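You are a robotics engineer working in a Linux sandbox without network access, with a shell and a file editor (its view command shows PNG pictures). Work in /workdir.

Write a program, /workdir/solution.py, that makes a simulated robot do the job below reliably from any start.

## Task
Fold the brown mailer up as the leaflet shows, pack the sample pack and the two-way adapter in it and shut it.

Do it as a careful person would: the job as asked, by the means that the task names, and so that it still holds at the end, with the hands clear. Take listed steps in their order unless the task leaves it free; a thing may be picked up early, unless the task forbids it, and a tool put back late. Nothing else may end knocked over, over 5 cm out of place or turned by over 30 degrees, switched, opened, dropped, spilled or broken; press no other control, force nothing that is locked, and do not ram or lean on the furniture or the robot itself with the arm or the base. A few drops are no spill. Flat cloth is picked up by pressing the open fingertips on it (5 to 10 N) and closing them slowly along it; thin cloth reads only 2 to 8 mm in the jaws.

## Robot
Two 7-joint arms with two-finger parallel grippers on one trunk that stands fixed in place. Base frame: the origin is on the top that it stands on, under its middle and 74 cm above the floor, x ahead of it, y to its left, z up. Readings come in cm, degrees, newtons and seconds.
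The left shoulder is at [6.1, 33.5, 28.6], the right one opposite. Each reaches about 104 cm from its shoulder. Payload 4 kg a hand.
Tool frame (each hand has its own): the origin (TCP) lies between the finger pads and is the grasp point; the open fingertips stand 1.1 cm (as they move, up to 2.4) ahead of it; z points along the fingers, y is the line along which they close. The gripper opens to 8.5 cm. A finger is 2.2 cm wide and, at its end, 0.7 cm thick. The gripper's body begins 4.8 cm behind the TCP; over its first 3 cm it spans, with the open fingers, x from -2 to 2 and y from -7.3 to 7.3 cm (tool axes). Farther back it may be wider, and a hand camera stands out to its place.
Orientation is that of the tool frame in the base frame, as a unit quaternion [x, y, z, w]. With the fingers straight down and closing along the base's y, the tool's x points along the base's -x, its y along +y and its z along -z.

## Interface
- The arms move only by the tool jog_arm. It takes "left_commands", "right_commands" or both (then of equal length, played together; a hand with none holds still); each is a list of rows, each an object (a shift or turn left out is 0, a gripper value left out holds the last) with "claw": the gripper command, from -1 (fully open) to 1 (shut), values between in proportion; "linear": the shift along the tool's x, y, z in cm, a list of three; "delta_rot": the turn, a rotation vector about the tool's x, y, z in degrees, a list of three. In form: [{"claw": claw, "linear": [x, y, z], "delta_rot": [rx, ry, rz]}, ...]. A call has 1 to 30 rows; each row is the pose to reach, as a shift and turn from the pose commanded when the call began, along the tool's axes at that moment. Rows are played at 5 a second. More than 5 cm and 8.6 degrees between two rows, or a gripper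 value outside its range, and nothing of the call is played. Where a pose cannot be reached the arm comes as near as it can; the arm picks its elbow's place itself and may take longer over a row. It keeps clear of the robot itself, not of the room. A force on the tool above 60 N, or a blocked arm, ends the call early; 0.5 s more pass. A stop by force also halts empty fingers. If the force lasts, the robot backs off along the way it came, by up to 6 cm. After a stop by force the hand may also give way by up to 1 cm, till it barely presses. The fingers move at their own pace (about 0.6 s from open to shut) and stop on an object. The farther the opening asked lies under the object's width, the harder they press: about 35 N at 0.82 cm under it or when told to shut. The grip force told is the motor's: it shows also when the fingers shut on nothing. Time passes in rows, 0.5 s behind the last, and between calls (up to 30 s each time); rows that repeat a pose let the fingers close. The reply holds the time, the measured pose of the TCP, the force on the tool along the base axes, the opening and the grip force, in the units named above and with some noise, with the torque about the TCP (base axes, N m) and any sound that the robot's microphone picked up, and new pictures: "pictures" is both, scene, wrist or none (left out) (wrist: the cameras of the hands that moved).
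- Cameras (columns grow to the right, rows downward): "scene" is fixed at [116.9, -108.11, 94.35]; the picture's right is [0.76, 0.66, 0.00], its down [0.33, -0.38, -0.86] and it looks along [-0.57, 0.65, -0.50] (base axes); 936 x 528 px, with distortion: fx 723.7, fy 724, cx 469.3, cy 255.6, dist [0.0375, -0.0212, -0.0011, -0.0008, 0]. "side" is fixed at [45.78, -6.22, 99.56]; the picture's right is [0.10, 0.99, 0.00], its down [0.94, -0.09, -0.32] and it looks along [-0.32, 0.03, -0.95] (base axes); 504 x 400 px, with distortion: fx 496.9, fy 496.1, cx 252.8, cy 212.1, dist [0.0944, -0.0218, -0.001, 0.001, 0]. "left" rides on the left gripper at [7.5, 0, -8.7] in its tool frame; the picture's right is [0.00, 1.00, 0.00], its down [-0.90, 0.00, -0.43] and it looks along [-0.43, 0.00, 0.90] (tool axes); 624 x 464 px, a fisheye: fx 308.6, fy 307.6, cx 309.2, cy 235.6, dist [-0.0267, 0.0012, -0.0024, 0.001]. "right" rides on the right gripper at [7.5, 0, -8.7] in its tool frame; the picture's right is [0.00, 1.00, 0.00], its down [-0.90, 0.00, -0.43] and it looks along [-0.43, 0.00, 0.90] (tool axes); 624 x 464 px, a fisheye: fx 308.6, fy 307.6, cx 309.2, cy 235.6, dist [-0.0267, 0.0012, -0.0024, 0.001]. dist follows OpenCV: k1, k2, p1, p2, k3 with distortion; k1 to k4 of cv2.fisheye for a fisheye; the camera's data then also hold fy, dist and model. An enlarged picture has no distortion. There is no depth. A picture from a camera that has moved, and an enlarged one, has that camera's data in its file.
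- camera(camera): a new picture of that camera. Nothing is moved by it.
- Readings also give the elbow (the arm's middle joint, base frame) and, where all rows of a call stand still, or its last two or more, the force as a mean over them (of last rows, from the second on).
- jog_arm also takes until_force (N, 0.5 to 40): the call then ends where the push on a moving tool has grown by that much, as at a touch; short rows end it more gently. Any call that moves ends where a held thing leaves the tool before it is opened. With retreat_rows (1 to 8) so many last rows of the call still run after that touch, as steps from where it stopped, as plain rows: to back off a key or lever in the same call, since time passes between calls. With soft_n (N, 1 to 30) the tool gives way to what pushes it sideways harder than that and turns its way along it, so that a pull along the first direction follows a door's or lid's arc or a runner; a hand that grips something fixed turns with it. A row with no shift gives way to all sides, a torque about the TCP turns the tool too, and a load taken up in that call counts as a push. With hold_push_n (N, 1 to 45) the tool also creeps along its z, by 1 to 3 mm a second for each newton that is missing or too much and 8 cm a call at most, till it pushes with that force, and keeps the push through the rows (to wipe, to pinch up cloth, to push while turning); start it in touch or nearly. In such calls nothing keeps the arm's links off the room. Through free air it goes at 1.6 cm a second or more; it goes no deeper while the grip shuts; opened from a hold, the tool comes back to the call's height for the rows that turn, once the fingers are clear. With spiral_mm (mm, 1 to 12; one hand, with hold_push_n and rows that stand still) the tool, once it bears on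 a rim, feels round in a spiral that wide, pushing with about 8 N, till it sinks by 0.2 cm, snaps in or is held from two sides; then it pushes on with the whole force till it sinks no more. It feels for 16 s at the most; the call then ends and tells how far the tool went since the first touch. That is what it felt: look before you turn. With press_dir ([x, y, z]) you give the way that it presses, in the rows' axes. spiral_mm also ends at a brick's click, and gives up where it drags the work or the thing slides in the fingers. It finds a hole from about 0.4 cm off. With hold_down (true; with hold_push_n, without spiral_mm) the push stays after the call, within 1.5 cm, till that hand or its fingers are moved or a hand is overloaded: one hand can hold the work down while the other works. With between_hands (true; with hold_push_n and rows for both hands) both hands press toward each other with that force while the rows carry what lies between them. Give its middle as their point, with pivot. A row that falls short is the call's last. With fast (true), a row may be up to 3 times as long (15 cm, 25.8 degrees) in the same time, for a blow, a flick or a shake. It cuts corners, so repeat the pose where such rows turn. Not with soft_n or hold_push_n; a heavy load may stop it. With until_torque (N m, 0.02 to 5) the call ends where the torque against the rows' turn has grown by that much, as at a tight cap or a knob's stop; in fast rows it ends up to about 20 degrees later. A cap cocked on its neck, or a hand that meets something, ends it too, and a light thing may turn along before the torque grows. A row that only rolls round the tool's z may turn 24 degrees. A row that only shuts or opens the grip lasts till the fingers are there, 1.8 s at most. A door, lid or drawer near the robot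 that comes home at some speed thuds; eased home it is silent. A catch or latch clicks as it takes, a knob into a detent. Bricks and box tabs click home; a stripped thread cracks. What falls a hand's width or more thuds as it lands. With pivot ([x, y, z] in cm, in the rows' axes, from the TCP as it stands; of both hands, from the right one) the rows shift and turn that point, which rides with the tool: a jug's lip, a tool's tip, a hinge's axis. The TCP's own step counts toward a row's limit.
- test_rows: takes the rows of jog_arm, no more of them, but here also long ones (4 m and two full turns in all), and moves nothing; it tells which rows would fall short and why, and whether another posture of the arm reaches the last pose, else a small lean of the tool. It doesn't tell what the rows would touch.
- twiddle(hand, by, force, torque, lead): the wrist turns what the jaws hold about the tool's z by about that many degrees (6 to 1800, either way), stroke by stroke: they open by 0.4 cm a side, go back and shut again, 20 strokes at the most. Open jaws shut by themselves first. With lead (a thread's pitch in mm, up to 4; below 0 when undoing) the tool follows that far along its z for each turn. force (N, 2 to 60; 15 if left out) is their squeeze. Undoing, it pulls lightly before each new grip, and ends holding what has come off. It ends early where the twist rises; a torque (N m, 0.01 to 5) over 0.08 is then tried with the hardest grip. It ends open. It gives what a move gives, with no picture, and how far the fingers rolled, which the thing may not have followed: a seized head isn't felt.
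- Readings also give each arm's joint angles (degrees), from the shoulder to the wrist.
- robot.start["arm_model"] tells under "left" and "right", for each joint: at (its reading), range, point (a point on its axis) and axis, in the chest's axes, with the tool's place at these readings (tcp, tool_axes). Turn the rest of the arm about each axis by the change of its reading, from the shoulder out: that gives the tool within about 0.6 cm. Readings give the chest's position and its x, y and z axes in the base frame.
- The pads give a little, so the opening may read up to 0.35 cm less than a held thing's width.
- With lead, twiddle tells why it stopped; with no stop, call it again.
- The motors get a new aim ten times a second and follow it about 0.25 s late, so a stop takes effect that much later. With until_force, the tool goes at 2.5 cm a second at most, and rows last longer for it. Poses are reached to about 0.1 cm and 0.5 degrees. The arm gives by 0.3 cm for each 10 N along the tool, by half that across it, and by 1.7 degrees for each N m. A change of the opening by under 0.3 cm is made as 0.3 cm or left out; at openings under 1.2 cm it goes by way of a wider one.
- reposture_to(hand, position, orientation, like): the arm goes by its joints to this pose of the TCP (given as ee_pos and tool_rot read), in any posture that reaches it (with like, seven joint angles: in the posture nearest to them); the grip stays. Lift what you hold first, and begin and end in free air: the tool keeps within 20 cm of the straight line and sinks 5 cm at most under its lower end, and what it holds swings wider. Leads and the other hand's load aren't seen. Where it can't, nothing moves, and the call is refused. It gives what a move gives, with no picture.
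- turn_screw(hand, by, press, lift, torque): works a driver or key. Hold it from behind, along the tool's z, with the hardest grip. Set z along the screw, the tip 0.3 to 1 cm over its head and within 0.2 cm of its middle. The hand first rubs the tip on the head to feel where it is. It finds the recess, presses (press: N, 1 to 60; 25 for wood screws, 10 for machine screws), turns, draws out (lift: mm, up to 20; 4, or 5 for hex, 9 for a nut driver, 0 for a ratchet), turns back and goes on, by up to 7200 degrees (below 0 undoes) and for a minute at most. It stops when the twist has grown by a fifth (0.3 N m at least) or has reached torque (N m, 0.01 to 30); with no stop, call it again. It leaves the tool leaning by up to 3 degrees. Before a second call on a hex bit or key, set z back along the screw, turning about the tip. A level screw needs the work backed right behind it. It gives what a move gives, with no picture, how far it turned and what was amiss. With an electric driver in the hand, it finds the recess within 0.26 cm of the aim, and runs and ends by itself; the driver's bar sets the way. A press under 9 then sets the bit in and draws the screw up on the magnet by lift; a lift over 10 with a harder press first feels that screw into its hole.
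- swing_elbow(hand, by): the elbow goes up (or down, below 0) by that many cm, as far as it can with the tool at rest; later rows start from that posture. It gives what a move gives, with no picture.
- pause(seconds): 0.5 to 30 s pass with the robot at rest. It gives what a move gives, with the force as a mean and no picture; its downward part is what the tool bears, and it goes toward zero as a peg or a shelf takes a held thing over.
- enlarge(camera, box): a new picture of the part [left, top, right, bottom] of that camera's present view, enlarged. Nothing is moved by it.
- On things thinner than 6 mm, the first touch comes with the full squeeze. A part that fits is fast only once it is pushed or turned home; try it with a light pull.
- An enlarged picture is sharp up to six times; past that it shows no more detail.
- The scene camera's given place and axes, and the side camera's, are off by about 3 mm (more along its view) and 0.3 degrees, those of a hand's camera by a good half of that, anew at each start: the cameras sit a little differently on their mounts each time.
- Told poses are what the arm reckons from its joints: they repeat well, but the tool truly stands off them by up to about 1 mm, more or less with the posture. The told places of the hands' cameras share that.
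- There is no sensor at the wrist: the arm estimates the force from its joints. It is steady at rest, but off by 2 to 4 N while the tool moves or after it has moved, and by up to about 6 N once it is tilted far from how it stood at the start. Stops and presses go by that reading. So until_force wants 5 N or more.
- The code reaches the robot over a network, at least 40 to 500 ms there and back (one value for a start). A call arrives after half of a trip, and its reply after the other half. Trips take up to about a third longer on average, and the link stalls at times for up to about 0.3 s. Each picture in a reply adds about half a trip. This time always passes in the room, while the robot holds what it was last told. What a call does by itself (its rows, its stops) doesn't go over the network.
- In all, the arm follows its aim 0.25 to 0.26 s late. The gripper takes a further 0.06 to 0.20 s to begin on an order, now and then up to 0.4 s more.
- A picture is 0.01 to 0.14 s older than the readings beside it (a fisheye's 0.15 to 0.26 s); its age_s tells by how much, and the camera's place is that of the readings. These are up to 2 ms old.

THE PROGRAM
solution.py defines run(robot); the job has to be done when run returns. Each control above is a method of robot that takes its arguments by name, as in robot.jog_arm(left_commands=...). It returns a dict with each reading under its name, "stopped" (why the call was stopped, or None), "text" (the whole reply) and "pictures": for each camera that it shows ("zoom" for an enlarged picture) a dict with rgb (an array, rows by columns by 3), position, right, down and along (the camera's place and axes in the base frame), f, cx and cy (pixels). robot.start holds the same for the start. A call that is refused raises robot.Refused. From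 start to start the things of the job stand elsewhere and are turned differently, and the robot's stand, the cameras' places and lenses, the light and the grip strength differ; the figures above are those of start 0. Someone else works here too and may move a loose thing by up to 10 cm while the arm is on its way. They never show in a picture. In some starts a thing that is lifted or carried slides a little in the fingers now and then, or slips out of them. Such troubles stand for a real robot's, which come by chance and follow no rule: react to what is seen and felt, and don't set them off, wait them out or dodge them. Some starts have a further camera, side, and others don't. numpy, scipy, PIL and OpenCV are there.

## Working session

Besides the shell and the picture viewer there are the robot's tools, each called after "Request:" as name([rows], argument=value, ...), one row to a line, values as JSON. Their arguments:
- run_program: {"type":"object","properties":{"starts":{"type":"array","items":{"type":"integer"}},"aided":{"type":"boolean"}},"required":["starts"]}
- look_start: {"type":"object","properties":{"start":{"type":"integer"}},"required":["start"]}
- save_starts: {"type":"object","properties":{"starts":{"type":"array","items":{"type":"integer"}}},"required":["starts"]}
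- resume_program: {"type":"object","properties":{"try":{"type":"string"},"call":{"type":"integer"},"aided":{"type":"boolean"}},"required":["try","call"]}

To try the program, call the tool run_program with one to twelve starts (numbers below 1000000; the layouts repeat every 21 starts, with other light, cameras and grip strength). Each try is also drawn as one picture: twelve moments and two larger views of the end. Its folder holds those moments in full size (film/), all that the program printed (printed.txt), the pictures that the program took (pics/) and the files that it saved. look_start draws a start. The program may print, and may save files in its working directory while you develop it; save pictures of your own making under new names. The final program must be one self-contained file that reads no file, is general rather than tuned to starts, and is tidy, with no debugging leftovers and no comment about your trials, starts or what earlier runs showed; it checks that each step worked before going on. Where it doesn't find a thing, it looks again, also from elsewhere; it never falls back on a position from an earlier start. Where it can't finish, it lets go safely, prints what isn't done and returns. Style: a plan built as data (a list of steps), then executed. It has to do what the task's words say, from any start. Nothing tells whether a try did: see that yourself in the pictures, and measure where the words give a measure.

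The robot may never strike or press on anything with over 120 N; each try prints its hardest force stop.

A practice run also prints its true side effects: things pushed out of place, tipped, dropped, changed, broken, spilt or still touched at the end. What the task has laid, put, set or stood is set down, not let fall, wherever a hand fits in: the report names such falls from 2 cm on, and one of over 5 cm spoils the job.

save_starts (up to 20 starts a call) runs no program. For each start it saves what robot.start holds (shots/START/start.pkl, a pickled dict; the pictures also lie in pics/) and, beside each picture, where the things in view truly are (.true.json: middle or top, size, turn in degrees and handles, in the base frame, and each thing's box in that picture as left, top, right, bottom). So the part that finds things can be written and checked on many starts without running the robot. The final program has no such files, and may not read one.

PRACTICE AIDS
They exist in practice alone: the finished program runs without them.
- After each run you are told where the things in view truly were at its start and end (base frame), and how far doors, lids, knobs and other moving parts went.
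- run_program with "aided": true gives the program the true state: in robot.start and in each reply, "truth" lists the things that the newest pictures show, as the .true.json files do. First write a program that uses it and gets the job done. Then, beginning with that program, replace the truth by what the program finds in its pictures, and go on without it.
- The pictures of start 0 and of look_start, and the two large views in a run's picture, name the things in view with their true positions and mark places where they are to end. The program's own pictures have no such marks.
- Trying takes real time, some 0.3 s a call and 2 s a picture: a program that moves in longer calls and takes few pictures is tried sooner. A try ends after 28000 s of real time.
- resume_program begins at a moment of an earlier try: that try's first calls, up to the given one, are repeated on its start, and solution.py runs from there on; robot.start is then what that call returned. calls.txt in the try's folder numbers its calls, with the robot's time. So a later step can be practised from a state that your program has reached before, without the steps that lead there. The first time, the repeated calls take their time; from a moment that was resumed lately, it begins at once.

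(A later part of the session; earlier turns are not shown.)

```bash
cd /workdir && sed -n 1,300p src/e_fold.py
```

```text
# ---------------------------------------------------------------- folding the walls and ears

# The side walls roll in only if the front and back walls lean neither inward nor far outward.
NEARLY_UPRIGHT = 88.5


class Flap:
    """Fingertip poses against a flap that lies `length` long in the direction `outward` from its hinge."""

    def __init__(self, box, hand, hinge, outward, length, twist=0.):
        self.box, self.hand, self.length, self.twist = box, hand, length, twist
        self.hinge, self.outward = np.array(hinge), np.array(outward)
        self.half_tip = abs(self.outward @ turn([0, 0, twist])[:2, :2]) @ [.75, 1.1]

    def twisted(self, twist):
        return Flap(self.box, self.hand, self.hinge, self.outward, self.length, twist)

    def push(self, force):
        """How hard a fingertip that feels this force pushes toward the hinge."""
        return (force @ turn([0, 0, self.box["yaw"]]))[:2] @ (self.outward * [self.hand, 1])

    def beside(self, distance, z):
        spot = self.hinge + self.outward * (distance + self.half_tip)
        return within_reach(self.box, self.hand, *spot, z, self.twist)

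    def on_edge(self, angle, radius):
        return self.beside(radius * cos(angle), radius * sin(angle) - .05)

    def on_face(self, angle):
        if angle < 90:
            return self.beside((self.length - .25 * cos(angle)) * cos(angle) + .15 * sin(angle),
                               max(self.length * sin(angle) - 1.15, .1))
        radius = self.length - 1.3
        return self.beside(radius * cos(angle) + .15 * sin(angle), .15 + radius * sin(angle) - .15 * cos(angle))


def catch_edge(job, flap, force):
    """Presses a fingertip against a flat flap's edge. Returns how far from the hinge it aims, unless it rides up."""
    arms, hand, length = job.arms, flap.hand, flap.length
    arms.move({hand: [flap.beside(length + .8, 1), flap.beside(length + .8, -.2)]}, step=.5, dwell=2)
    ground = arms.measured(hand)[2] - arms.aim[hand][2]
    for radius in length - np.arange(.25, 1.2, .15):
        arms.move({hand: flap.beside(radius, -.2)}, step=.5, dwell=1)
        if arms.measured(hand)[2] - arms.aim[hand][2] > ground + .12:
            break
        if flap.push(arms.force(hand)) > force:
            return radius
    arms.move({hand: flap.beside(radius, 1)})
    return None


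def lift_flap(job, flap, force, twists):
    """Lifts a flat flap by its edge, with the first twist of the fingertip that bites."""
    arms, hand, length = job.arms, flap.hand, flap.length
    arms.travel({hand: [flap.twisted(twists[0]).beside(length + .8, z) for z in (10, 1)]})
    for flap in map(flap.twisted, twists):
        radius = catch_edge(job, flap, force)
        if radius:
            break
    require(radius, "the fingertip does not catch the flap's edge")
    arms.move({hand: [flap.on_edge(a, radius) for a in (1, 2, 4, 6, 9, 12, 15, 18, 21, 24, 28, 32, 36, 40, 45, 50)]})
    arms.travel({hand: [flap.on_edge(38, radius), flap.on_edge(26, radius),
                        flap.beside(length + .8, length * sin(24)), flap.beside(length + .8, .6)]})


def crease_flap(job, flap, peak):
    """Pushes a lifted flap far over, so that it springs back to about upright."""
    arms, hand = job.arms, flap.hand
    angles = (18, 26, 34, 42, 50, 60, 70, 80, 90, 100, 110, 120, 128, 135, 142, peak)
    arms.move({hand: [flap.on_face(a) for a in angles]})
    arms.wait(4)
    arms.travel({hand: [flap.on_face(a) for a in (135, 120, 105, 90, 75)] + [raised(flap.on_face(65), 5)]})
    clear(job, hand)


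def front_flap(box, hand, x):
    return Flap(box, hand, (x, -5.9), (0, -1), WALL)


def front_grip(job):
    """The hand and the place along the front wall where a fingertip can get at its edge, if any."""
    options = []
    for hand in HANDS:
        for x in (3.5, 4.5, 5.5, 6.5):
            table_left = job.edge - at(job.box, hand, x, -12.2, 0)[0]
            if not -1.5 < table_left < 1.4:
                strain = cramp(hand, at(job.box, hand, x, -1, 2)) + cramp(-hand, at(job.box, -hand, 5, 2, 0)) * 1.5
                options.append((strain + 5 * x + 10 * (table_left < 2), hand, x))
    return min(options)[1:] if options else None


def push_blank_back(job):
    """Slides the flat blank away from the table's edge by the edges of its side flaps."""
    def both(y, z):
        return {h: within_reach(job.box, h, 18, y, z) for h in HANDS}
    job.arms.travel(both(-8.5, 8))
    job.arms.travel(both(-8.5, 1))
    job.arms.move(both(-8.5, -.1), step=.5)
    job.arms.move(both(-3.2, -.1), step=.6)
    job.arms.move(both(-4.5, 1))
    clear(job, *HANDS)


def raise_front(job):
    job.look()
    if not job.folds.get("front") and not front_grip(job):
        push_blank_back(job)
        job.look()
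    hand, x = front_grip(job) or (LEFT, 3.5)
    hold_floor(job, -hand, 8.5 - x, 2, 10)
    if job.folds.get("front", 0) < 15:
        lift_flap(job, front_flap(job.box, hand, x), 11, (0, 5, -5))
    for peak in (159, 163):
        flap = front_flap(job.box, hand, x)
        if job.arms.aim[hand][2] > 5:
            job.arms.travel({hand: [flap.beside(WALL + 1, 10), flap.beside(WALL + 1, .6)]})
        crease_flap(job, flap, peak)
        angle = job.angle("front", (88, 100, 75, 60, 45, 30, 15, 0))
        if not 15 < angle < 85.5:
            break
    require(angle > 80, "the front wall does not stand")
    clear(job, -hand)


BLANK_BLOCKS = ((22.8, -6.1, 6.1), (14.4, -7, 12), (13.6, 12, 21.5), (10.5, 12, 22.6), (7.8, 12, 29.35))
FINGER_BLOCKS = ((27, 0, 3), (17.5, 7, 10.5))


def room_around(points, places, blocks=BLANK_BLOCKS):
    """For each place (x, y, yaw) of the blank with its front wall up, how far the points stay from it.

    Each block is half a width in the mailer's x, and a range of its y.
    """
    offsets = points[None, :, :2] - places[:, None, :2]
    c, s = cos(places[:, 2:]), sin(places[:, 2:])
    x, y = abs(offsets[..., 0] * c + offsets[..., 1] * s), offsets[..., 1] * c - offsets[..., 0] * s
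    return np.min([np.hypot(np.maximum(x - half, 0), np.maximum(np.maximum(near - y, y - far), 0))
                   for half, near, far in blocks], axis=(0, 2))


def work_route(job, names):
    """Where to fold the rest and the way there past these items, as places (x, y, yaw).

    The lid has to come out from under the robot's mast, the floor has to stay on the table.
    """
    start = np.array([job.box["x"], job.box["y"], job.box["yaw"]])
    farthest = min(job.edge - 2, 35)
    goals = np.array([(x, y, yaw) for x in farthest - np.arange(4) for y in np.arange(-18, 19)
                      for yaw in np.arange(66, 115, 3)], float)
    bases = np.array([(0, 0), shoulder(LEFT)[:2], shoulder(RIGHT)[:2]])
    cost = 50 * np.maximum(5.4 - room_around(bases, goals), 0)
    cost += 5 * np.maximum(goals[:, 0] + 5 * abs(cos(goals[:, 2])) + 1.5 - job.edge, 0)
    cost += .1 * abs(goals[:, 1]) + .005 * (goals[:, 2] - 90) ** 2 + .3 * (farthest - goals[:, 0])
    outlines = [job.items[name].points("rim")[::5] for name in names]
    for outline in outlines:
        cost += 4 * np.maximum(1.2 - room_around(outline, goals, FINGER_BLOCKS), 0)
    for hand in HANDS:
        ear = goals[:, :2] + hand * 14 * heading(goals[:, 2]).T + 9 * heading(goals[:, 2] + 90).T
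        cost += .1 * np.maximum(26 - np.linalg.norm(ear - shoulder(hand)[:2], axis=1), 0) ** 2
    goals, cost = goals[np.argsort(cost)[:400]], np.sort(cost)[:400]
    rearmost = min(job.box.points("rim")[:, 0].min(), 0)
    best = None
    for ahead in ((.5, .5, .5), (.2, .9, .5), (.25, .5, .9), (.3, .9, .9), (.7, .3, .3), (.7, .8, .2), (.7, .2, .8)):
        vias = start + (goals - start) * ahead
        track = np.concatenate([np.linspace(start + 0 * vias, vias, 6)[1:], np.linspace(vias, goals, 6)[1:]])
        behind = (track[..., 0] - 29.35 * sin(track[..., 2]) - 6.5 * abs(cos(track[..., 2]))).min(0)
        total = cost + 3 * np.maximum(rearmost - behind, 0) + .02 * np.ptp(ahead)
        for outline in outlines:
            total += 4 * np.maximum(1.5 - room_around(outline, track.reshape(-1, 3)).reshape(10, -1).min(0), 0)
        i = total.argmin()
        if best is None or total[i] < best[0]:
            best = total[i], [start, vias[i], goals[i]]
    return best[1]


def rolling_place(job, place):
    """Where the side walls are rolled in, if the ears are folded at this place."""
    return np.array(place if abs(place[1]) < 4.5 else (min(job.edge - 2.5, 35), 0, 90))


def room_for_work(job, points, route):
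    """How far the points stay from the blank on its route and from the fingers that work round it."""
    places = np.array(route + [rolling_place(job, route[-1])])
    track = np.linspace(places[:-1], places[1:], 6).reshape(-1, 3)
    return min(room_around(points, track).min(), room_around(points, places[-2:], FINGER_BLOCKS).min())


def carry_blank(job):
    """Slides the blank by its front wall to where both hands can work on it."""
    job.look()
    places = [job.box.at(*place) for place in work_route(job, job.found)]
    lean = 90 - job.box["front"]

    def grip(box, hand, facing, height=3., opening=0.):
        return at(box, hand, 5, -5.9 - height * sin(lean), .15 + height * cos(lean), facing, 0, -lean, opening)

    def strain(option):
        poses = [grip(box, *option) for box in places]
        return max(cramp(option[0], p) for p in poses) + 3 * max(max(abs(winding(option[0], p)) for p in poses) - 150, 0)

    hand, facing = min([(h, f) for h in HANDS for f in (90, -90)], key=lambda o: strain(o) + 8 * (o[1] < 0))
    job.arms.travel({-hand: shifted(hover(job, -hand), [0, -hand * 8, 4])})
    job.arms.travel({hand: grip(job.box, hand, facing, 11, 4)})
    require(np.linalg.norm(job.look().centre - places[0].centre) < 1, "the mailer has moved")
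    job.arms.travel({hand: grip(job.box, hand, facing, 3, 4)})
    pinch(job, hand, grip(job.box, hand, facing), .3, "front wall")
    job.arms.move({hand: [grip(box, hand, facing) for box in places[1:]]}, step=1.5, holding=True)
    check_pinch(job, hand, .3)
    let_go(job, hand)
    job.box = places[-1]
    clear(job, *HANDS)
    box = job.look()
    require(np.linalg.norm(box.centre - places[-1].centre) < .8 and abs(box["yaw"] - places[-1]["yaw"]) < 2.5,
            "the mailer is not at its work place")
    job.lead = LEFT if box["y"] < -4 else RIGHT


def turn_front_ear(job, hand):
    """Pushes a front ear far round, so that it springs back to about square."""
    arms, box = job.arms, job.box

    def on_ear(angle, z=2.1):
        facing = np.clip(angle, 0, 90)
        off = .15 + .75 * abs(sin(angle - facing)) + 1.1 * abs(cos(angle - facing))
        return within_reach(box, hand, 9 + 3.7 * cos(angle) + off * sin(angle),
                            -6.2 + 3.7 * sin(angle) - off * cos(angle), z, facing)

    arms.travel({hand: [within_reach(box, hand, 12.2, -11.5, z) for z in (12, 2.1)]})
    arms.move({hand: [on_ear(a) for a in (-26, -13, 0, 13, 26, 39, 52, 65, 78, 91, 104, 117, 130, 138, 146)]})
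    arms.wait(4)
    arms.travel({hand: [on_ear(a) for a in (125, 105, 85, 70)] + [on_ear(70, 10)]})
    clear(job, hand)
    require(job.angle(("front ear", hand), (86, 60, 40, 20, 0, -20)) > 50, "the front ear is not folded in")


def fold_front_ear(job, hand):
    hold_floor(job, -hand)
    turn_front_ear(job, hand)


def stand_back_ear(job, hand, side):
    """This hand stands up the back ear of that side of the mailer, which lies on the hand's own side."""
    flap = Flap(head_on(job.box), hand, (9, 8.6 * hand * side), (1, 0), 5.4)
    lift_flap(job, flap, 8.5, (-6, 4, -15, -30))
    crease_flap(job, flap, 149)
    require(job.angle(("back ear", side), (86, 60, 40, 20, 0)) > 65, "the back ear does not stand")


def fold_back_ear(job, hand):
    if job.folds.get(("back ear", hand), 0) <= 65:
        hold_floor(job, -hand)
        stand_back_ear(job, hand, hand)


def raise_handle(job, hand):
    """Stands a back ear up as a handle, if the blank has to be turned round."""
    if job.backdrop:
        hold_floor(job, -hand, 5.5, -16)
        stand_back_ear(job, hand, -hand)
        clear(job, -hand)


def turn_round(job, hand):
    """Turns a blank by its handle until the lid points to the robot. The handle passes on the far side."""
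    if not job.backdrop or abs(job.look()["yaw"] - 90) < 15:
        return
    arms, box = job.arms, job.box
    sweep = -hand * (hand * (box["yaw"] - 90) % 360)
    hub, end = np.array([job.backdrop - 27.5, -2 * hand]), box.at(job.backdrop - 18.5, -4 * hand, box["yaw"] + sweep)
    places = [box] + [box.at(*(hub - 5 * heading(yaw + 90)), yaw)
                      for yaw in box["yaw"] + sweep * np.linspace(0, 1, 13)[1:-2]] + [end]
    grips = np.array([at(place, -hand, 9.15, 8.6, 2.4) for place in places])
    grips[:, 3] -= 180 * round(np.mean([winding(hand, p) for p in grips]) / 180)
    arms.travel({-hand: pose(32, -36 * hand, 20, -70 * hand, opening=8.5)})
    arms.travel({hand: opened(raised(grips[0], 9), 4)})
    require(np.linalg.norm(job.look().centre - box.centre) < 1, "the mailer has moved")
    arms.travel({hand: opened(grips[0], 4)})
    pinch(job, hand, grips[0], .3, "handle")
    try:
        arms.move({hand: list(grips)}, step=1.5, holding=True)
    finally:
        job.box = places[abs(grips[:, 3] - arms.aim[hand][3]).argmin()]
        job.box = job.box.varied({"yaw": wrap(job.box["yaw"] - 90) + 90})
    let_go(job, hand)
    clear(job, *HANDS)
    require(abs(job.look()["yaw"] - 90) < 15, "the mailer has not turned with the hand")


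def true_front(job, hand):
    """Sets the front wall just short of upright, where the side walls roll in past its ears."""
    hold_floor(job, -hand)
    for extra in (0, 2, 6, None):
        angle = job.angle("front", (86,))
        if 85.5 < angle < 90.5 or extra is None:
            break
        flap = front_flap(job.box, hand, 5)
        if angle < 88:
            start, end = flap.beside(3.5, 4.5), flap.on_face(88 + extra)
        else:
```

```bash
cd /workdir && sed -n 301,570p src/e_fold.py
```

```text
            start, end = flap.beside(-4.5, 4.5), flap.beside(-2.35 + WALL * cos(88 - extra), 4.5)
        job.arms.travel({hand: [raised(start, 7), start]})
        job.arms.move({hand: end}, step=.6, dwell=2)
        job.arms.travel({hand: start})
        clear(job, hand)
    require(83.5 < angle < 92.5, "the front wall does not stay upright")


def on_back_ear(box, hand, angle, slant, opening=0., away=0.):
    """The pinch on a back ear when the back wall is raised by `angle`."""
    p = at(box, hand, 9.05, 5.9 + 3.6 * cos(angle) - 3.1 * sin(angle), .15 + 3.6 * sin(angle) + 3.1 * cos(angle),
           0, 0, 90 - angle - slant, opening)
    return withdrawn(p, away - 1.6)


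def take_back_ear(job, hand, start, end, slant):
    """Pinches a back ear so that the arm can swing the back wall from `start` to `end`."""
    arms, box = job.arms, job.box
    while max(cramp(hand, on_back_ear(box, hand, a, slant)) for a in np.linspace(start, end, 8)) > 0 and slant + end < 155:
        slant += 2
    above = on_back_ear(box, hand, start, slant, 3.5, 8)
    arms.travel({hand: [raised(above, 2), above]})
    arms.move({hand: on_back_ear(box, hand, start, slant, 3.5)})
    pinch(job, hand, on_back_ear(box, hand, start, slant), .3, "back ear")


def swing_back_wall(job, hand, goal, tolerance):
    """Turns the hand that holds a back ear about the back wall's hinge until the wall stands at the goal."""
    arms = job.arms
    job.folds["back"] = job.box["back"]
    for _ in range(3):
        way = goal - job.folds["back"]
        if abs(way) < tolerance:
            break
        hinge, axis = at(job.box, hand, 0, 5.9, .15)[:3], np.r_[heading(job.box["yaw"]), 0]
        angles = np.linspace(0, way, 2 + int(abs(way) / 6))[1:]
        arms.move({hand: [swung(arms.aim[hand], hinge, angle * axis) for angle in angles]})
        check_pinch(job, hand, .3)
        job.angle("back", (goal, goal - 10, goal - 25, goal - 45))
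    require(abs(job.folds["back"] - goal) < 6, "the back wall does not follow the hand")


def raise_back(job, hand):
    """Raises the back wall hand over hand. The other hand is left holding it upright."""
    job.folds.setdefault("back", 0)
    if not job.holds[hand] and job.holds[-hand] != "back ear":
        hold_floor(job, -hand)
        angle = job.angle("back", (job.folds["back"], 0, 10, 20, 30, 40, 50))
        take_back_ear(job, hand, angle, 52, 75)
        swing_back_wall(job, hand, 52, 2.5)
    if job.holds[-hand] != "back ear":
        clear(job, -hand)
        angle = job.angle("back", (job.folds["back"], 10, 20, 30, 40, 50, 60, 70))
        take_back_ear(job, -hand, angle, 91, 38 + max(51 - angle, 0))
    if job.holds[hand] == "back ear":
        let_go(job, hand, 3, 8)
    if not job.holds[hand]:
        press_floor(job, hand, 3, 0, 8, 25)
    swing_back_wall(job, -hand, NEARLY_UPRIGHT, 1.3)
    clear(job, hand)
    job.folds["lid"] = 0


def is_at(box, x, y, yaw):
    return np.linalg.norm(box.centre - (x, y)) < 1.5 and abs(box["yaw"] - yaw) < 4


def slide_held(job, x, y, yaw):
    """Slides the mailer to a place with the hands that hold it."""
    box, arms = job.box, job.arms
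    shift = np.array([x - box["x"], y - box["y"], 0])
    paths, widths = {}, {hand: arms.width(hand) for hand in HANDS if job.holds[hand]}
    for hand in HANDS:
        if hand in widths:
            poses = [shifted(swung(arms.aim[hand], np.r_[box.centre, 0], [0, 0, share * (yaw - box["yaw"])]), share * shift)
                     for share in np.linspace(0, 1, 5)]
            paths[hand] = [raised(p, .2) for p in poses] + poses[-1:]
        elif shift[1] * hand > 0:
            arms.travel({hand: shifted(hover(job, hand), shift * [0, 1, 0])})
    arms.move(paths, step=1.5, holding=True)
    job.box = box.at(x, y, yaw)
    for hand, width in widths.items():
        check_pinch(job, hand, width)


def centre_box(job, hand):
    """Slides the mailer by both back ears to where the side walls are rolled in. This hand then lets go."""
    box = job.look()
    place = rolling_place(job, [box["x"], box["y"], box["yaw"]])
    if not is_at(box, *place):
        for h in HANDS:
            if not job.holds[h]:
                take_back_ear(job, h, box["back"], box["back"], 38)
        slide_held(job, *place)
        require(is_at(job.look(), *place), "the mailer is not where it was slid")
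    if job.holds[hand]:
        let_go(job, hand, 2.5)
        clear(job, hand)


# ---------------------------------------------------------------- rolling the side walls

DRAW_RADIUS = 4.2
SIDE_STATES = {"shut": (90, 90, 90), "flat": (0, 0, 0), "creased": (52, 45, 65), "lifted": (22, 0, 0),
               "raised": (50, 2, 2), "bent": (50, 40, 5)}


def astride(box, hand, x, z, opening=0., lean=0., y=1.5):
    """A pose at a side wall, by the inner fingertip's inner corner (x, z), leaning outward by `lean`."""
    half = opening / 2 + .75
    p = within_reach(box, hand, x + half * cos(lean), y, z - half * sin(lean), lean_y=-12, opening=opening)
    p[4:6] += hand * lean * heading(box["yaw"])
    return p


def on_wall(box, hand, x, z, opening=0.):
    return within_reach(box, hand, x, 0, z, lean_y=-12, opening=opening)


def raise_side(job, hand, flat):
    """Pushes a side flap upright. A flat one is tipped up by the holding hand, so that a fingertip gets under it."""
    arms, box = job.arms, job.box

    def under(angle, radius, lean):
        return astride(box, hand, 9.33 + radius * cos(angle), .15 + radius * sin(angle), lean=lean)

    arms.travel({hand: [astride(box, hand, 25, 12, lean=45), astride(box, hand, 24, 1.3, lean=45)]})
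    if flat:
        level, pivot = arms.aim[-hand], at(box, -hand, 9.33, 0, 0)[:3]
        tipped = [swung(level, pivot, hand * angle * np.r_[front_of(box), 0]) for angle in (2, 4, 6.5)]
        arms.move({-hand: tipped}, dwell=1)
        arms.move({hand: astride(box, hand, 20.9, 1.3, lean=45)}, step=1)
        arms.move({-hand: tipped[1::-1] + [level], hand: [under(a, 11.6, 45) for a in (8, 11, 14)]})
        arms.press(-hand, 12)
    path = ((14, 11.6, 45), (24, 11.6, 45), (35, 11.5, 45), (45, 11.2, 45), (55, 10.7, 42), (65, 10.2, 36),
            (75, 9.8, 30), (83, 9.5, 25), (89, 9.3, 20))
    arms.move({hand: [under(*k) for k in path]}, step=1.2)


def bend_over(job, hand):
    """Bends the flap over the upright outer wall and spreads the fingers across it."""
    def over(angle, distance, lean, opening=0.):
        return astride(job.box, hand, 9.33 + distance * cos(angle), 6.45 + distance * sin(angle), opening, lean)

    path = (100, 3, 15), (115, 2.8, 12), (130, 3, 9), (145, 3.8, 6), (158, 4.8, 3), (168, DRAW_RADIUS + 1.45, 0)
    job.arms.move({hand: [over(*k) for k in path]}, step=.6)
    job.arms.move({hand: over(168, DRAW_RADIUS + 1.45, 0, DRAW_RADIUS + 1.8)}, step=.5, dwell=1)


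def gather_side(job, hand):
    """Pushes a creased side wall that stands half open upright, with the fingers spread across it."""
    def by_outer_finger(x, z, opening, lean):
        return astride(job.box, hand, x - (opening + .75) * cos(lean), z + (opening + .75) * sin(lean), opening, lean)

    job.arms.travel({hand: [by_outer_finger(19, 12, 8, 45), by_outer_finger(15, 3, 8, 45)]})
    path = (9.6, 3, 8, 45), (9.6, 3.6, 7, 32), (9.6, 4.3, 6, 18), (9.7, 4.8, 5.6, 6)
    job.arms.move({hand: [by_outer_finger(*k) for k in path]}, step=.8)


def squeezing(box, hand, x, z, opening, lean=0.):
    half = opening / 2 + .75
    return astride(box, hand, x - half * cos(lean), z + half * sin(lean), opening, lean)


def squeeze_side(job, hand, first):
    """Draws the inner wall down from the angle `first` and squeezes it against the ears."""
    arms, box = job.arms, job.box

    def drawing(angle, outer, lean):
        x = 8.67 - DRAW_RADIUS * cos(angle) - .15 * sin(angle)
        z = 6.33 - DRAW_RADIUS * sin(angle) + .15 * cos(angle)
        return astride(box, hand, x - .75 * cos(lean), z + .75 * sin(lean), outer - x - 3.7 * sin(lean), lean)

    job.holds[hand] = "side flap"
    for part in (((2, 10.5, 0), (13, 10.4, 0)), ((24, 10.2, 0), (36, 9.9, -4)), ((46, 9.7, -8), (56, 9.6, -10)),
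                 ((63, 9.55, -10),)):
        if part[0][0] >= first:
            arms.move({hand: [drawing(*k) for k in part]}, step=.5)
    for x, opening, lean in ((8.75, 1.9, -8), (8.85, 1.3, -6), (8.95, .7, -3), (9, 0, 0), (8.95, 0, 3), (9, 0, 0)):
        arms.move({hand: squeezing(box, hand, x, 2.85, opening, lean)}, step=.5, dwell=1)
    check_pinch(job, hand, 1)


def seat_tabs(job, hand):
    """Drags the pinched inner wall down into the floor's slots, then presses on the ridge till the tabs click."""
    arms, box = job.arms, job.box
    pinched, top, clicks = arms.aim[hand], arms.measured(hand)[2], arms.clicks
    for depth in (1, 1.3, 1.6, 1.9, 2.2):
        arms.move({hand: raised(pinched, -depth)}, step=.4, dwell=1)
        if top - arms.measured(hand)[2] > .35:
            break
    slack = raised(pinched, arms.measured(hand)[2] - pinched[2] - .2)
    arms.move({hand: slack}, step=.5)
    for opening in (1.3, 2.6):
        arms.move({hand: opened(slack, opening)}, step=.5, dwell=1)
    job.holds[hand] = None
    arms.travel({hand: [on_wall(box, hand, 9, 8, 2.6), on_wall(box, hand, 8.35, 8)]})
    arms.move({hand: on_wall(box, hand, 8.35, 7)}, dwell=2)
    arms.press(hand, 25, rows=6)
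    height = 7 + arms.aim[hand][2] - on_wall(box, hand, 8.35, 7)[2]
    arms.rise(hand, 1.5)
    clear(job, hand)
    return arms.clicks > clicks or 6 < height < 6.45


def side_state(job, hand):
    """Looks how far a side has been folded."""
    keys = [(part, hand) for part in ("outer", "ridge", "inner")]
    choices = [dict(zip(keys, angles)) for angles in SIDE_STATES.values()]
    job.views = job.eyes.views()
    box = likeliest(job.box.varied(job.folds), job.views, choices, keys)
    job.folds.update({key: box[key] for key in keys})
    job.look()
    return list(SIDE_STATES)[choices.index({key: box[key] for key in keys})]


def roll_side(job, hand):
    """Folds a side wall up and over the ears and presses its tabs into the floor's slots."""
    require(job.holds[-hand], "the mailer is not held")
    state = side_state(job, hand)
    if state != "shut" and job.holds[-hand] == "back ear":
        swing_back_wall(job, -hand, NEARLY_UPRIGHT, 1.8)
    if state == "shut":
        pinch_wall(job, hand, "side flap")
    elif state == "creased":
        gather_side(job, hand)
        squeeze_side(job, hand, 24)
    else:
        if job.angle(("front ear", hand), (86, 75, 60, 40)) < 78:
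            turn_front_ear(job, hand)
        raise_side(job, hand, state == "flat")
        bend_over(job, hand)
        squeeze_side(job, hand, 0)
    seated = seat_tabs(job, hand)
    require(side_state(job, hand) == "shut", "the side wall has sprung open")
    require(seated, "the tabs are not in their slots")
    job.folds.update({"front": 89, "back": 89})


def pinch_wall(job, hand, what):
    arms, box = job.arms, job.box
    arms.travel({hand: [on_wall(box, hand, 8.9, 12, 3), on_wall(box, hand, 8.9, 8.5, 3)]})
    arms.move({hand: on_wall(box, hand, 8.9, 2.8, 3)})
    pinch(job, hand, on_wall(box, hand, 9, 2.8), 1, what)


def take_wall(job, hand):
    """This hand takes the mailer by its finished side wall and the other lets go."""
    if not job.holds[hand]:
        job.look()
        pinch_wall(job, hand, "side wall")
    if job.holds[-hand]:
        let_go(job, -hand)
        clear(job, -hand)


def packing_place(job):
    return min(job.edge - 6.5, 30), 0, 90


def set_box_back(job, hand):
    """Slides the box wholly onto the table."""
    take_wall(job, hand)
    job.arms.rise(hand, .3)
    job.look()
    slide_held(job, *packing_place(job))
    let_go(job, hand)
    clear(job, *HANDS)
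    require(is_at(job.look(), *packing_place(job)), "the box is not where it was slid")
```

```bash
cd /workdir && cat src/f_pack.py src/g_shut.py
```

```text
# ---------------------------------------------------------------- finding a way round the mailer

CARRY_HEIGHT = 9
POSTS = np.concatenate([chain([(0, 0, 2), (0, 0, 10)], 4.5), chain([(0, 0, 10), (0, 0, 60)], 2.2)]
                       + [chain([shoulder(hand) * [1, 1, 0], shoulder(hand)], 4) for hand in HANDS])


def standing_card(job, box=None):
    """Points on what stands up of the mailer, and on a slope like the leaflet's if that is ahead."""
    points = (box or job.box).points("face")
    slope = [((job.backdrop or 200) + .5 * z, y, z) for y, z in grid(np.arange(-60, 61, 2), np.arange(0, 28, 2))]
    return cKDTree(np.r_[points[points[:, 2] > 1], slope])


def leeway(card, hand, p):
    """What a pose has to spare.

    That is to the card, the robot's posts, the table and the room behind the robot, in reach and at the last two joints.
    """
    tool, joints = frame_of(p), [shoulder(hand), elbow(hand, p), wrist(p)]
    balls = hand_balls(tool, p[6])
    load = chain([p[:3] + tool[:3, 0] * [k, k, 0] + [0, 0, 1.3] for k in (-3, 3)], 1.7)
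    whole = np.r_[balls, load, chain(joints, 4.5)]
    bend = np.degrees(np.arccos(np.clip(unit(joints[2] - joints[1]) @ tool[:3, 2], -1, 1)))
    span = np.linalg.norm(joints[2] - joints[0])
    return np.array([(card.query(whole[:, :3])[0] - whole[:, 3]).min(),
                     (cdist(balls[:, :3], POSTS[:, :3]) - balls[:, 3:] - POSTS[:, 3]).min(),
                     moved(tool, (7.5, 0, -10.5))[2] - 4, (balls @ [1, 0, .35, -1]).min() + 11,
                     min(span - 25.29, 72 - span), 118 - bend, 162 - abs(winding(hand, p))])


def route(job, hand, start, goal):
    """The shortest way for a hand, straight or by one turning point or over the lid, if there is any."""
    card = standing_card(job)
    ends = [leeway(card, hand, eased(hand, p)) for p in (start, goal)]
    needed = np.min(ends + [[1.4, 2.5, 0, 0, 0, 0, 0]], 0) - .1

    def level(p, z):
        return raised(p, max(z - p[2], 0))

    def length(a, b):
        return np.linalg.norm((b - a)[:3]) + .15 * abs(b - a)[3:6].sum()

    def is_free(a, b):
        poses = np.linspace(a, b, 2 + int(length(a, b) / 2.5))
        return all((leeway(card, hand, eased(hand, p)) > needed).all() for p in poses)

    first, last = level(start, CARRY_HEIGHT), level(goal, CARRY_HEIGHT)
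    ways = [[], [level(start, 28), level(goal, 28)]]
    ways += [[np.r_[x, y, CARRY_HEIGHT + 1, like[3:]]] for like in (start, goal)
             for x, y in grid([16, 23, 30, 37, 43], np.arange(-48, 49, 8))]
    ways = [[first, *way, last] for way in ways]
    for way in sorted(ways, key=lambda way: sum(map(length, way, way[1:])) + 20 * (way[-2][0] > job.edge - 3)):
        if all(map(is_free, way, way[1:])):
            return way + [goal]
    return None


def follow(job, hand, goal, **options):
    path = route(job, hand, job.arms.aim[hand], goal)
    require(path, "there is no way round the mailer")
    job.arms.travel({hand: path}, **options)


def retire(job, hands=HANDS):
    """Takes the hands back to their lookouts, the lower one first."""
    for hand in sorted(hands, key=lambda h: job.arms.aim[h][2]):
        path = not job.holds[hand] and route(job, hand, job.arms.aim[hand], hover(job, hand))
        if path:
            job.arms.travel({hand: path})
        else:
            clear(job, hand)


def untangle(job):
    """Takes each free arm that has wound itself up out into free air, and back with its elbow up."""
    arms = job.arms
    for hand in HANDS:
        if not job.holds[hand] and arms.is_tangled(hand):
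            before = arms.aim[hand]
            arms.lift_elbow(hand)
            arms.travel({hand: [raised(before, max(20 - before[2], 0)), pose(38, 36 * hand, 22, opening=8.5)]})
            arms.reposture(hand)
            arms.travel({hand: hover(job, hand)})


# ---------------------------------------------------------------- packing

Grasp = namedtuple("Grasp", "hand facing lean")
PACKING_LEANS = (12, 20, 6, 28, 0, 34, 40)
ALL_LEANS = (12, 0, 20, -12, 28, -20, 34, -30, 40, -40, -50)


def width_of(item):
    return np.ptp(item.parts["body"].corners[:, 1])


def on_item(item, grasp, height=0.):
    """The open hand across an item, leaning along its length."""
    facing = grasp.facing + wrap(2 * (item["yaw"] - grasp.facing)) / 2
    p = by_corner(pose(*item.centre, item["z"] + .35, facing, grasp.lean * heading(facing), width_of(item) + 2.4))
    return raised(p, height)


def in_box(job, item):
    """The item's outline in the mailer's frame."""
    return moved(np.linalg.inv(job.box.frames()[None]), item.points("rim"))


def is_packed(job, item):
    x, y, _ = in_box(job, item).T
    return abs(x).max() < 8.7 and abs(y).max() < 6.2


def is_beside(job, hand, item):
    return (item["y"] - job.box["y"]) * hand > 0


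def possible_grasps(job, item, leans, box=None):
    """The grasps that suit the arms: first with the nearer arm, last leaning toward the room behind the robot."""
    card, options = standing_card(job, box), []
    for hand, flip, (rank, lean) in product(HANDS, (0, 180), enumerate(leans)):
        grasp = Grasp(hand, item["yaw"] + flip, lean)
        twist = winding(hand, on_item(item, grasp))
        grasp = grasp._replace(facing=grasp.facing + wrap(twist) - twist)
        poses = [on_item(item, grasp, height) for height in (0, 4, CARRY_HEIGHT)]
        if min(leeway(card, hand, p).min() for p in poses) > 0:
            order = wrist(poses[0])[0] < -3, not is_beside(job, hand, item), rank + abs(grasp.facing) / 100
            options.append((order, grasp))
    return [grasp for _, grasp in sorted(options)]


def is_handy(job, item):
    """Whether the nearer arm can take the item for packing once the box stands with its lid up."""
    walls = set(job.box.parts) - {"floor", *job.box.branch("lid")}
    box = job.box.varied(dict.fromkeys(walls, 90)).at(*packing_place(job))
    return item["x"] > 12 and any(g.hand * item["y"] > 0 for g in possible_grasps(job, item, PACKING_LEANS, box))


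def choose_grasp(job, item, leans, destinations):
    """A grasp on the item and one of its `destinations` that an arm can reach, if there are any."""
    arms, card = job.arms, standing_card(job)
    for grasp in possible_grasps(job, item, leans):
        hand, above = grasp.hand, on_item(item, grasp, CARRY_HEIGHT)
        aside = hover(job, -hand) if is_beside(job, hand, item) else pose(42, -45 * hand, 42, -40 * hand, (-20, 0), 8)
        if np.linalg.norm((arms.aim[-hand] - aside)[:3]) > 3:
            arms.travel({-hand: aside})
        there = route(job, hand, arms.aim[hand], above)
        if there and arms.reaches(hand, there + [on_item(item, grasp)]):
            for goal in [p for p in destinations(grasp) if leeway(card, hand, p).min() > 0][:3]:
                on = route(job, hand, opened(above, goal[6]), goal)
                if on and arms.reaches(hand, there + on):
                    return grasp, goal
    retire(job)
    return None


def look_for(job, name):
    """Looks for an item where it last lay, then all over the table, then from other places."""
    def search_views():
        views = job.eyes.views()
        return name in job.found and job.sight(name, views, job.items[name].centre) or job.sight(name, views)

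    item = search_views()
    if not item:
        for x, y, facing in ((32, 32, 0), (job.box["x"] + 3, 13, 20), (21, 50, 90), (20, 13, -60), (36, 44, 90)):
            job.arms.travel({h: [raised(job.arms.aim[h], max(28 - job.arms.aim[h][2], 0)),
                                 pose(x, y * h, 28, facing * h, opening=8)] for h in HANDS})
            item = search_views()
            if item:
                break
        retire(job)
    return item


def look_closely(job, hand, name):
    """Checks with the hand's camera that the item lies where it was seen."""
    place = job.items[name].centre
    item = job.sight(name, job.eyes.views((HAND_NAME[hand], "scene")), place, least=.55)
    require(item and np.linalg.norm(item.centre - place) < 1.5, f"the {name} has moved")
    return item


def pick(job, name, grasp):
    """Picks an item up. Returns its frame in the tool's."""
    arms, hand = job.arms, grasp.hand
    follow(job, hand, on_item(job.items[name], grasp, CARRY_HEIGHT))
    arms.travel({hand: on_item(look_closely(job, hand, name), grasp, 4)})
    item = look_closely(job, hand, name)
    require(arms.move({hand: on_item(item, grasp)}, step=.5, until_force=10), f"a finger has landed on the {name}")
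    job.holds[hand] = name
    arms.move({hand: opened(arms.aim[hand], width_of(item) - .9)}, step=.5, dwell=2)
    check_pinch(job, hand, width_of(item) - .2)
    in_hand = np.linalg.inv(tool_frame(arms.reading, hand)) @ item.frames()[None]
    arms.move({hand: raised(arms.aim[hand], 2)}, step=1, holding=True)
    return in_hand


def held(job, name, hand, in_hand):
    """Looks how the item sits in the hand now. Returns its outline in the tool's frame."""
    check_pinch(job, hand, width_of(job.items[name]) - .2)
    views = [view.past(job.box) for view in job.eyes.views()]
    tool = tool_frame(job.arms.reading, hand)
    frame = tool @ in_hand
    yaw, pitch, _ = Rotation.from_matrix(frame[:3, :3]).as_euler("ZYX", degrees=True)
    guess = job.items[name].varied({**dict(zip("xyz", frame[:3, 3])), "yaw": yaw, "pitch": pitch})
    doubts = {"x": .7, "y": .7, "z": .5, "yaw": 2, "pitch": 10}
    seen = [fit(shape.at(*(guess.centre + slide * heading(yaw)), yaw), views, doubts, reaches=(1, .7, .4, .3))
            for slide in (0, -1.5, 1.5) for shape in looks_of(guess)]
    item = guess.varied(max([guess] + seen, key=lambda one: support(one, views)).state)
    return moved(np.linalg.inv(tool), item.points("rim"))


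def set_down(job, hand, p, outline, ground, tolerance):
    """Sets the held outline down at the pose's place, on ground that may be `tolerance` higher than told."""
    arms, name = job.arms, job.holds[hand]
    points = moved(frame_of(p), outline)
    job.items[name] = job.items[name].at(*p[:2], p[3])
    p = shifted(p, np.r_[p[:2] - points[:, :2].mean(0), ground + .05 - points[:, 2].min()])
    arms.move({hand: raised(p, max(arms.aim[hand][2] - p[2], 2))}, step=1, holding=True)
    if arms.move({hand: raised(p, 2.5)}, step=.5, holding=True, until_force=10):
        arms.move({hand: p}, step=.4, holding=True, until_force=10)
    require(arms.measured(hand)[2] - p[2] < tolerance, "something is in the way")
    arms.move({hand: opened(arms.aim[hand], width_of(job.items[name]) + .7)}, dwell=2)
    job.holds[hand] = None
    arms.travel({hand: [withdrawn(arms.aim[hand], 3), raised(withdrawn(arms.aim[hand], 3), 7)]}, step=2)


def put_down(job, hand):
    """Lowers what the hand may still hold until it rests on something, and lets go."""
    arms, width = job.arms, width_of(job.items[job.holds[hand]])
    if abs(arms.width(hand) - width) < .6:
        arms.travel({hand: raised(arms.aim[hand], .6 - arms.aim[hand][2])}, step=.5, until_force=8)
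    let_go(job, hand, width + 1)


def free_spots(job, name, room_at):
    """Bare places on the table that are handy for packing and where `room_at` tells enough room, the best first."""
    others = [job.items[other].centre for other in job.found - {name}] + [shoulder(hand)[:2] for hand in HANDS]
    handy, views = np.array([min(job.edge - 7, 29), 34]), job.overview + job.views
    spots, found = grid(np.arange(job.edge - 6, 15, -2), np.r_[-48:-21:2, 22:49:2]), []
    cost = np.linalg.norm(abs(spots) - handy, axis=1) + .2 * np.linalg.norm(spots - job.items[name].centre, axis=1)
    for spot in spots[np.argsort(cost)]:
        if cdist([spot], others).min() > 13 and room_at(spot) > 6 and all(np.linalg.norm(spot - s) > 5 for s in found):
            patch = lifted(spot + grid(np.arange(-4, 5), np.arange(-5, 6)), 0)
            table, other = evidence(views, is_table, patch)
            if (other > 2 * (table + evidence(views, is_card, patch)[0])).mean() < .12:
                found.append(spot)
    return found[:4]


def carry_aside(job, name, room_at):
    """Takes an item to a free spot. Returns whether there was a way to."""
    item, spots, card = job.items[name], free_spots(job, name, room_at), standing_card(job)

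    def is_roomy(hand, p):
        return cramp(hand, p) < -1.5 and leeway(card, hand, p)[0] > 1

    def destinations(grasp):
        poses = [pose(*spot, CARRY_HEIGHT, facing, grasp.lean * heading(facing), width_of(item) - .9)
                 for spot in spots for facing in (0, grasp.facing)]
        poses = [p for p in poses if all(is_roomy(grasp.hand, raised(p, -z)) for z in (0, 4, 8))]
        return sorted(poses, key=lambda p: not is_handy(job, item.at(*p[[0, 1, 3]])))

    choice = spots and choose_grasp(job, item, ALL_LEANS, destinations)
    if choice:
        grasp, goal = choice
        in_hand = pick(job, name, grasp)
        follow(job, grasp.hand, goal, step=3, holding=True)
        set_down(job, grasp.hand, goal, held(job, name, grasp.hand, in_hand), 0, .9)
        retire(job)
    return bool(choice)


def push_out(job, name, room_at):
    """Pushes an item that no arm can grasp away from the robot. Returns whether there was a way to."""
    arms, item, card = job.arms, job.items[name], standing_card(job)
    hand = LEFT if is_beside(job, LEFT, item) else RIGHT
    base = shoulder(hand)[None, :2]
    goals = [goal for goal in grid([17, 21, 25], hand * np.arange(17, 48, 2))
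             if goal[0] < job.edge - 6 and cdist([goal], base) > 16 and np.linalg.norm(goal - item.centre) > 5]
    for goal in sorted(goals, key=lambda goal: np.linalg.norm(goal - item.centre)):
        line, way = np.linspace(item.centre, goal, 8), unit(goal - item.centre)
        if min(map(room_at, line[4:])) < 4.5 or cdist(line[1:], base).min() < 8.5:
            continue
        rear = ((item.points("rim")[:, :2] - item.centre) @ way).min()
        line = np.linspace(item.centre + (rear - 3.5) * way, goal + (rear - 1) * way, 8)
        for facing in bearing(line[3] - base[0]) + np.array([0, -30, 30, -60, 60]):
            path = [by_corner(eased(hand, pose(*xy, .4, facing, opening=1.5))) for xy in line]
            above = eased(hand, raised(path[0], 4))
            there = min(leeway(card, hand, p).min() for p in path) > 0 and route(job, hand, arms.aim[hand], above)
            if there and arms.reaches(hand, there + path):
                arms.travel({hand: there})
                require(arms.move({hand: path[0]}, step=.5, until_force=10), f"a finger has landed on the {name}")
                arms.move({hand: path}, step=.6, until_force=15)
                job.items[name] = item.at(*goal, item["yaw"])
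                arms.travel({hand: [shifted(arms.aim[hand], np.r_[-way, z]) for z in (0, 5)]})
                retire(job)
                return True
    return False


def move_aside(job, name, room_at):
    """Moves an item to where `room_at` tells enough room, by way of a place where it can be grasped if need be."""
    card = job.box.points("face")[:, :2]

    def room(spot):
        return min(room_at(spot[None]), cdist([spot], card).min())

    if not carry_aside(job, name, room):
        require(push_out(job, name, room), f"the {name} is out of reach")
        require(look_for(job, name), f"the {name} is not in sight")
        carry_aside(job, name, room)


def make_room(job, name, for_packing):
    """Lays an item aside if it is in the way of the folding or, if that is asked, awkward to take for packing."""
    def is_amiss():
        job.look()
        item = look_for(job, name)
        return item and (for_packing and not is_handy(job, item)
                         or room_for_work(job, item.points("rim"), work_route(job, job.found)) < .8)

    if is_amiss():
        places = work_route(job, job.found - {name})
        move_aside(job, name, lambda spot: room_for_work(job, spot, places))
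        require(not is_amiss(), f"the {name} is still in the way")


def pack(job, name):
    """Lays an item in its half of the box, tipping the hand so that the knuckles clear the side wall."""
    require(gape_of(job, 91, 75, 60, 45) > 62, "the lid has been knocked forward")
    item = look_for(job, name)
    require(item, f"the {name} is not in sight")
    if is_packed(job, item):
        return
    inside = [job.items[other] for other in job.found - {name} if is_packed(job, job.items[other])]
    side = -np.sign(in_box(job, inside[0])[:, 0].mean()) if inside else np.sign(in_box(job, item)[:, 0].mean())

    def over_half(grasp, tilt=0.):
        return at(job.box, side, 5.5 - width_of(item) / 2, .3, CARRY_HEIGHT + 1, 0, -tilt,
                  -np.clip(grasp.lean, 12, 28), width_of(item) - .9)

    choice = choose_grasp(job, item, PACKING_LEANS, lambda grasp: [over_half(grasp)])
    if not choice:
        move_aside(job, name, lambda spot: abs(spot[0, 1] - job.box["y"]) - 17)
        raise Failed(f"the {name} could not be packed from where it lay")
    grasp, goal = choice
    in_hand = pick(job, name, grasp)
    follow(job, grasp.hand, goal, step=3, holding=True)
    job.look()
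    outline = held(job, name, grasp.hand, in_hand)
    set_down(job, grasp.hand, over_half(grasp, 9), outline, FLOOR_TOP, .9 + ITEM_TOP * len(inside))
    job.arms.travel({grasp.hand: at(job.box, grasp.hand, 0, -1.5, 14, 0, 0, -3, 8)})
    item = job.sight(name, job.eyes.views([HAND_NAME[grasp.hand]]), job.box.centre, least=.4)
    retire(job)
    require(item and is_packed(job, item), f"the {name} is not in the box")

# ---------------------------------------------------------------- shutting the lid
# The lid's `gape` is 0 when it is shut and 90 when it stands upright.

def gape_of(job, *choices):
    back = job.folds["back"]
    job.angle("lid", [180 - back - gape for gape in choices])
    return 180 - job.box["back"] - job.box["lid"]


def on_wing(box, hand, angle, gape, opening=0., away=0.):
    p = at(box, hand, 8.25 + 2.8 * cos(angle), 6.2 - 2.8 * sin(angle), 13.85,
           90 - angle, 4 * cos(angle), -4 * sin(angle), opening)
    return withdrawn(swung(p, at(box, LEFT, 0, 6.2, 6.45)[:3], (90 - gape) * np.r_[heading(box["yaw"]), 0]), away)


def on_lid(box, hand, gape, above=0.):
    return by_corner(at(box, hand, 3, 6.75 - 5.5 * cos(gape) + .15 * sin(gape),
                        6.45 + 5.5 * sin(gape) + .15 * cos(gape) + above, 90))


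def heel(box, hand, ahead, height):
    """A hand leaning forward, by its fingertips' rear edge, from the box's middle and the walls' top."""
    return at(box, hand, 0, -ahead - 1.1 * cos(12), 6.45 + height - 1.1 * sin(12), 0, 0, -12)


def on_tuck(box, hand, gape, slope, along=3.3, above=0.):
    """On the tuck flap, which rises by `slope` from the lid's edge."""
    off = .15 + above
    return heel(box, hand, -5.85 + 11.43 * cos(gape) + along * cos(slope) - off * sin(slope),
                11.43 * sin(gape) + along * sin(slope) + off * cos(slope))


def fold_wings(job, hand):
    """Both hands turn the wings in and lower the lid; this hand then presses the lid down to crease it."""
    arms = job.arms
    for h in HANDS:
        arms.lift_elbow(h)
    gape, box = gape_of(job, 91, 80, 70, 100), job.box
    low = 43 if job.backdrop else 38

    def drop_wing(h):
        arms.move({h: on_wing(box, h, 90, low)}, step=.5)
        arms.move({h: opened(arms.aim[h], 2.6)}, step=.5, dwell=2)
        job.holds[h] = None
        aside = np.r_[6 * h * heading(box["yaw"]), 3]
        away = withdrawn(arms.aim[h], 4.5)
        arms.travel({h: [away, shifted(away, aside), shifted(away, 1.5 * aside) * [1, 1, 1, 1, .6, .6, 1]]}, step=2)

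    arms.travel({h: [shifted(on_wing(box, h, 0, gape, 3.5, 7), np.r_[9 * h * heading(box["yaw"]), 0]),
                     on_wing(box, h, 0, gape, 3.5, 6)] for h in HANDS})
    arms.move({h: on_wing(box, h, 0, gape, 3.5) for h in HANDS})
    job.holds = dict.fromkeys(HANDS, "wing")
    arms.move({h: on_wing(box, h, 0, gape) for h in HANDS}, step=.5, dwell=2)
    for h in HANDS:
        check_pinch(job, h, .3)
    arms.move({h: [on_wing(box, h, a, gape + (93 - gape) * a / 98) for a in [*range(8, 89, 8), 98]] for h in HANDS})
    arms.move({h: [raised(on_wing(box, h, 98, g), -.1) for g in np.linspace(88, low, 10)] for h in HANDS})
    for h in HANDS:
        check_pinch(job, h, .3)
    job.folds.update({"lid": 90 - low, "back": 90, ("wing", LEFT): 90, ("wing", RIGHT): 90})
    drop_wing(hand)
    arms.travel({hand: [at(box, hand, 18, -5, 24, 45), on_lid(box, hand, low, 10), on_lid(box, hand, low, 1)]})
    box = job.look()
    arms.move({hand: on_lid(box, hand, low)}, step=.5)
    drop_wing(-hand)
    arms.move({hand: [on_lid(box, hand, g) for g in (37, 30, 22, 14, 7, 0, -1)]}, dwell=10)
    require(arms.measured(hand)[2] - arms.aim[hand][2] < .5, "the lid does not go down")
    arms.move({hand: [on_lid(box, hand, g) for g in (7, 14, 22, 30, 37, 43)] + [on_lid(box, hand, 43, 8)]})
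    clear(job, *HANDS)
    require(gape_of(job, 27, 15, 40, 55, 70, 85) < 48, "the lid has sprung open")


def hold_box(job, hand):
    """Presses on the top of a side wall."""
    if job.holds[hand] != "press":
        p = at(job.look(), hand, 9.95, 2.5, 6.8, 90, 10)
        job.arms.travel({hand: [raised(p, 10), p]})
        job.holds[hand] = "press"
        job.arms.press(hand, 30)
        require(job.arms.aim[hand][2] > 6, "the side wall was missed")
    return job.look()


def crease_tuck(job, hand):
    """Breaks the tuck flap's crease over the front wall, then pushes the flap under the lid."""
    arms, box = job.arms, hold_box(job, -hand)
    arms.travel({hand: [raised(on_tuck(box, hand, 40, 40, 4.9, 2), 2) + [0, 12 * hand, 0, 0, 0, 0, 0],
                        on_tuck(box, hand, 40, 40, 4.9, 2)]})
    arms.move({hand: [on_tuck(box, hand, g, g, 4.9, g / 20) for g in (30, 20, 10, 3)]})
    for angles in ((0, 8, 16, 24), (32, 40, 48), (55, 61)):
        arms.move({hand: [heel(box, hand, 6.05 + (4.4 - a / 150) * cos(a), .2 - (4.4 - a / 150) * sin(a))
                          for a in angles]}, step=.6, dwell=1)
    arms.move({hand: [heel(box, hand, 10, -2.5), heel(box, hand, 13, -.3)]}, step=1, dwell=2)
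    arms.move({hand: [heel(box, hand, *k) for k in ((10, -.3), (8.5, 0), (7, .6), (5.5, .8), (3.6, .8))]}, step=.6)
    arms.wait(3)
    arms.move({hand: heel(box, hand, 13, .8)}, step=1)
    arms.travel({hand: heel(box, hand, 14, 14)})
    job.folds.update({"lid": 50, "tuck": 60})
    gape_of(job, 40, 30, 20, 50)
    require(job.angle("tuck", (60, 75, 45, 30, 15, 0)) > 42, "the tuck flap is not creased")


def shut_lid(job, hand):
    """Steers the tuck flap in behind the front wall and presses the lid home."""
    arms, box = job.arms, hold_box(job, -hand)
    arms.travel({hand: [heel(box, hand, 13, 14), on_tuck(box, hand, 50, -8, above=2)]})
    arms.move({hand: [on_tuck(box, hand, g, g - 58) for g in (50, 44, 38, 33)]}, step=1)
    arms.move({hand: [on_tuck(box, hand, *k) for k in ((33, -35), (33, -45), (33, -55), (33, -65), (34, -75), (34, -86))]},
              step=.6)
    arms.move({hand: [on_tuck(box, hand, *k) for k in ((29, -87), (24, -86), (20, -85))]}, step=.6)
    off = on_tuck(box, hand, 20, -84, above=1.2)
    arms.move({hand: [off, raised(off, 7)]}, step=2)
    arms.travel({hand: [at(box, hand, 0, -3.5, z, 0, 0, -5) for z in (14, 11)]})
    arms.move({hand: at(box, hand, 0, -3.5, 6.6, 0, 0, -5)}, step=.6, dwell=5)
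    arms.rise(hand, 6)
    clear(job, *HANDS)
    job.folds["tuck"] = 90
    arms.travel({h: at(box, h, 15, 7, 18, 85) for h in HANDS})
    gape = gape_of(job, 0, 22, 40)
    clear(job, *HANDS)
    require(gape < 7, "the lid does not stay shut")
    require(job.angle("tuck", (90, 60, 30)) > 75, "the tuck flap is outside")
```

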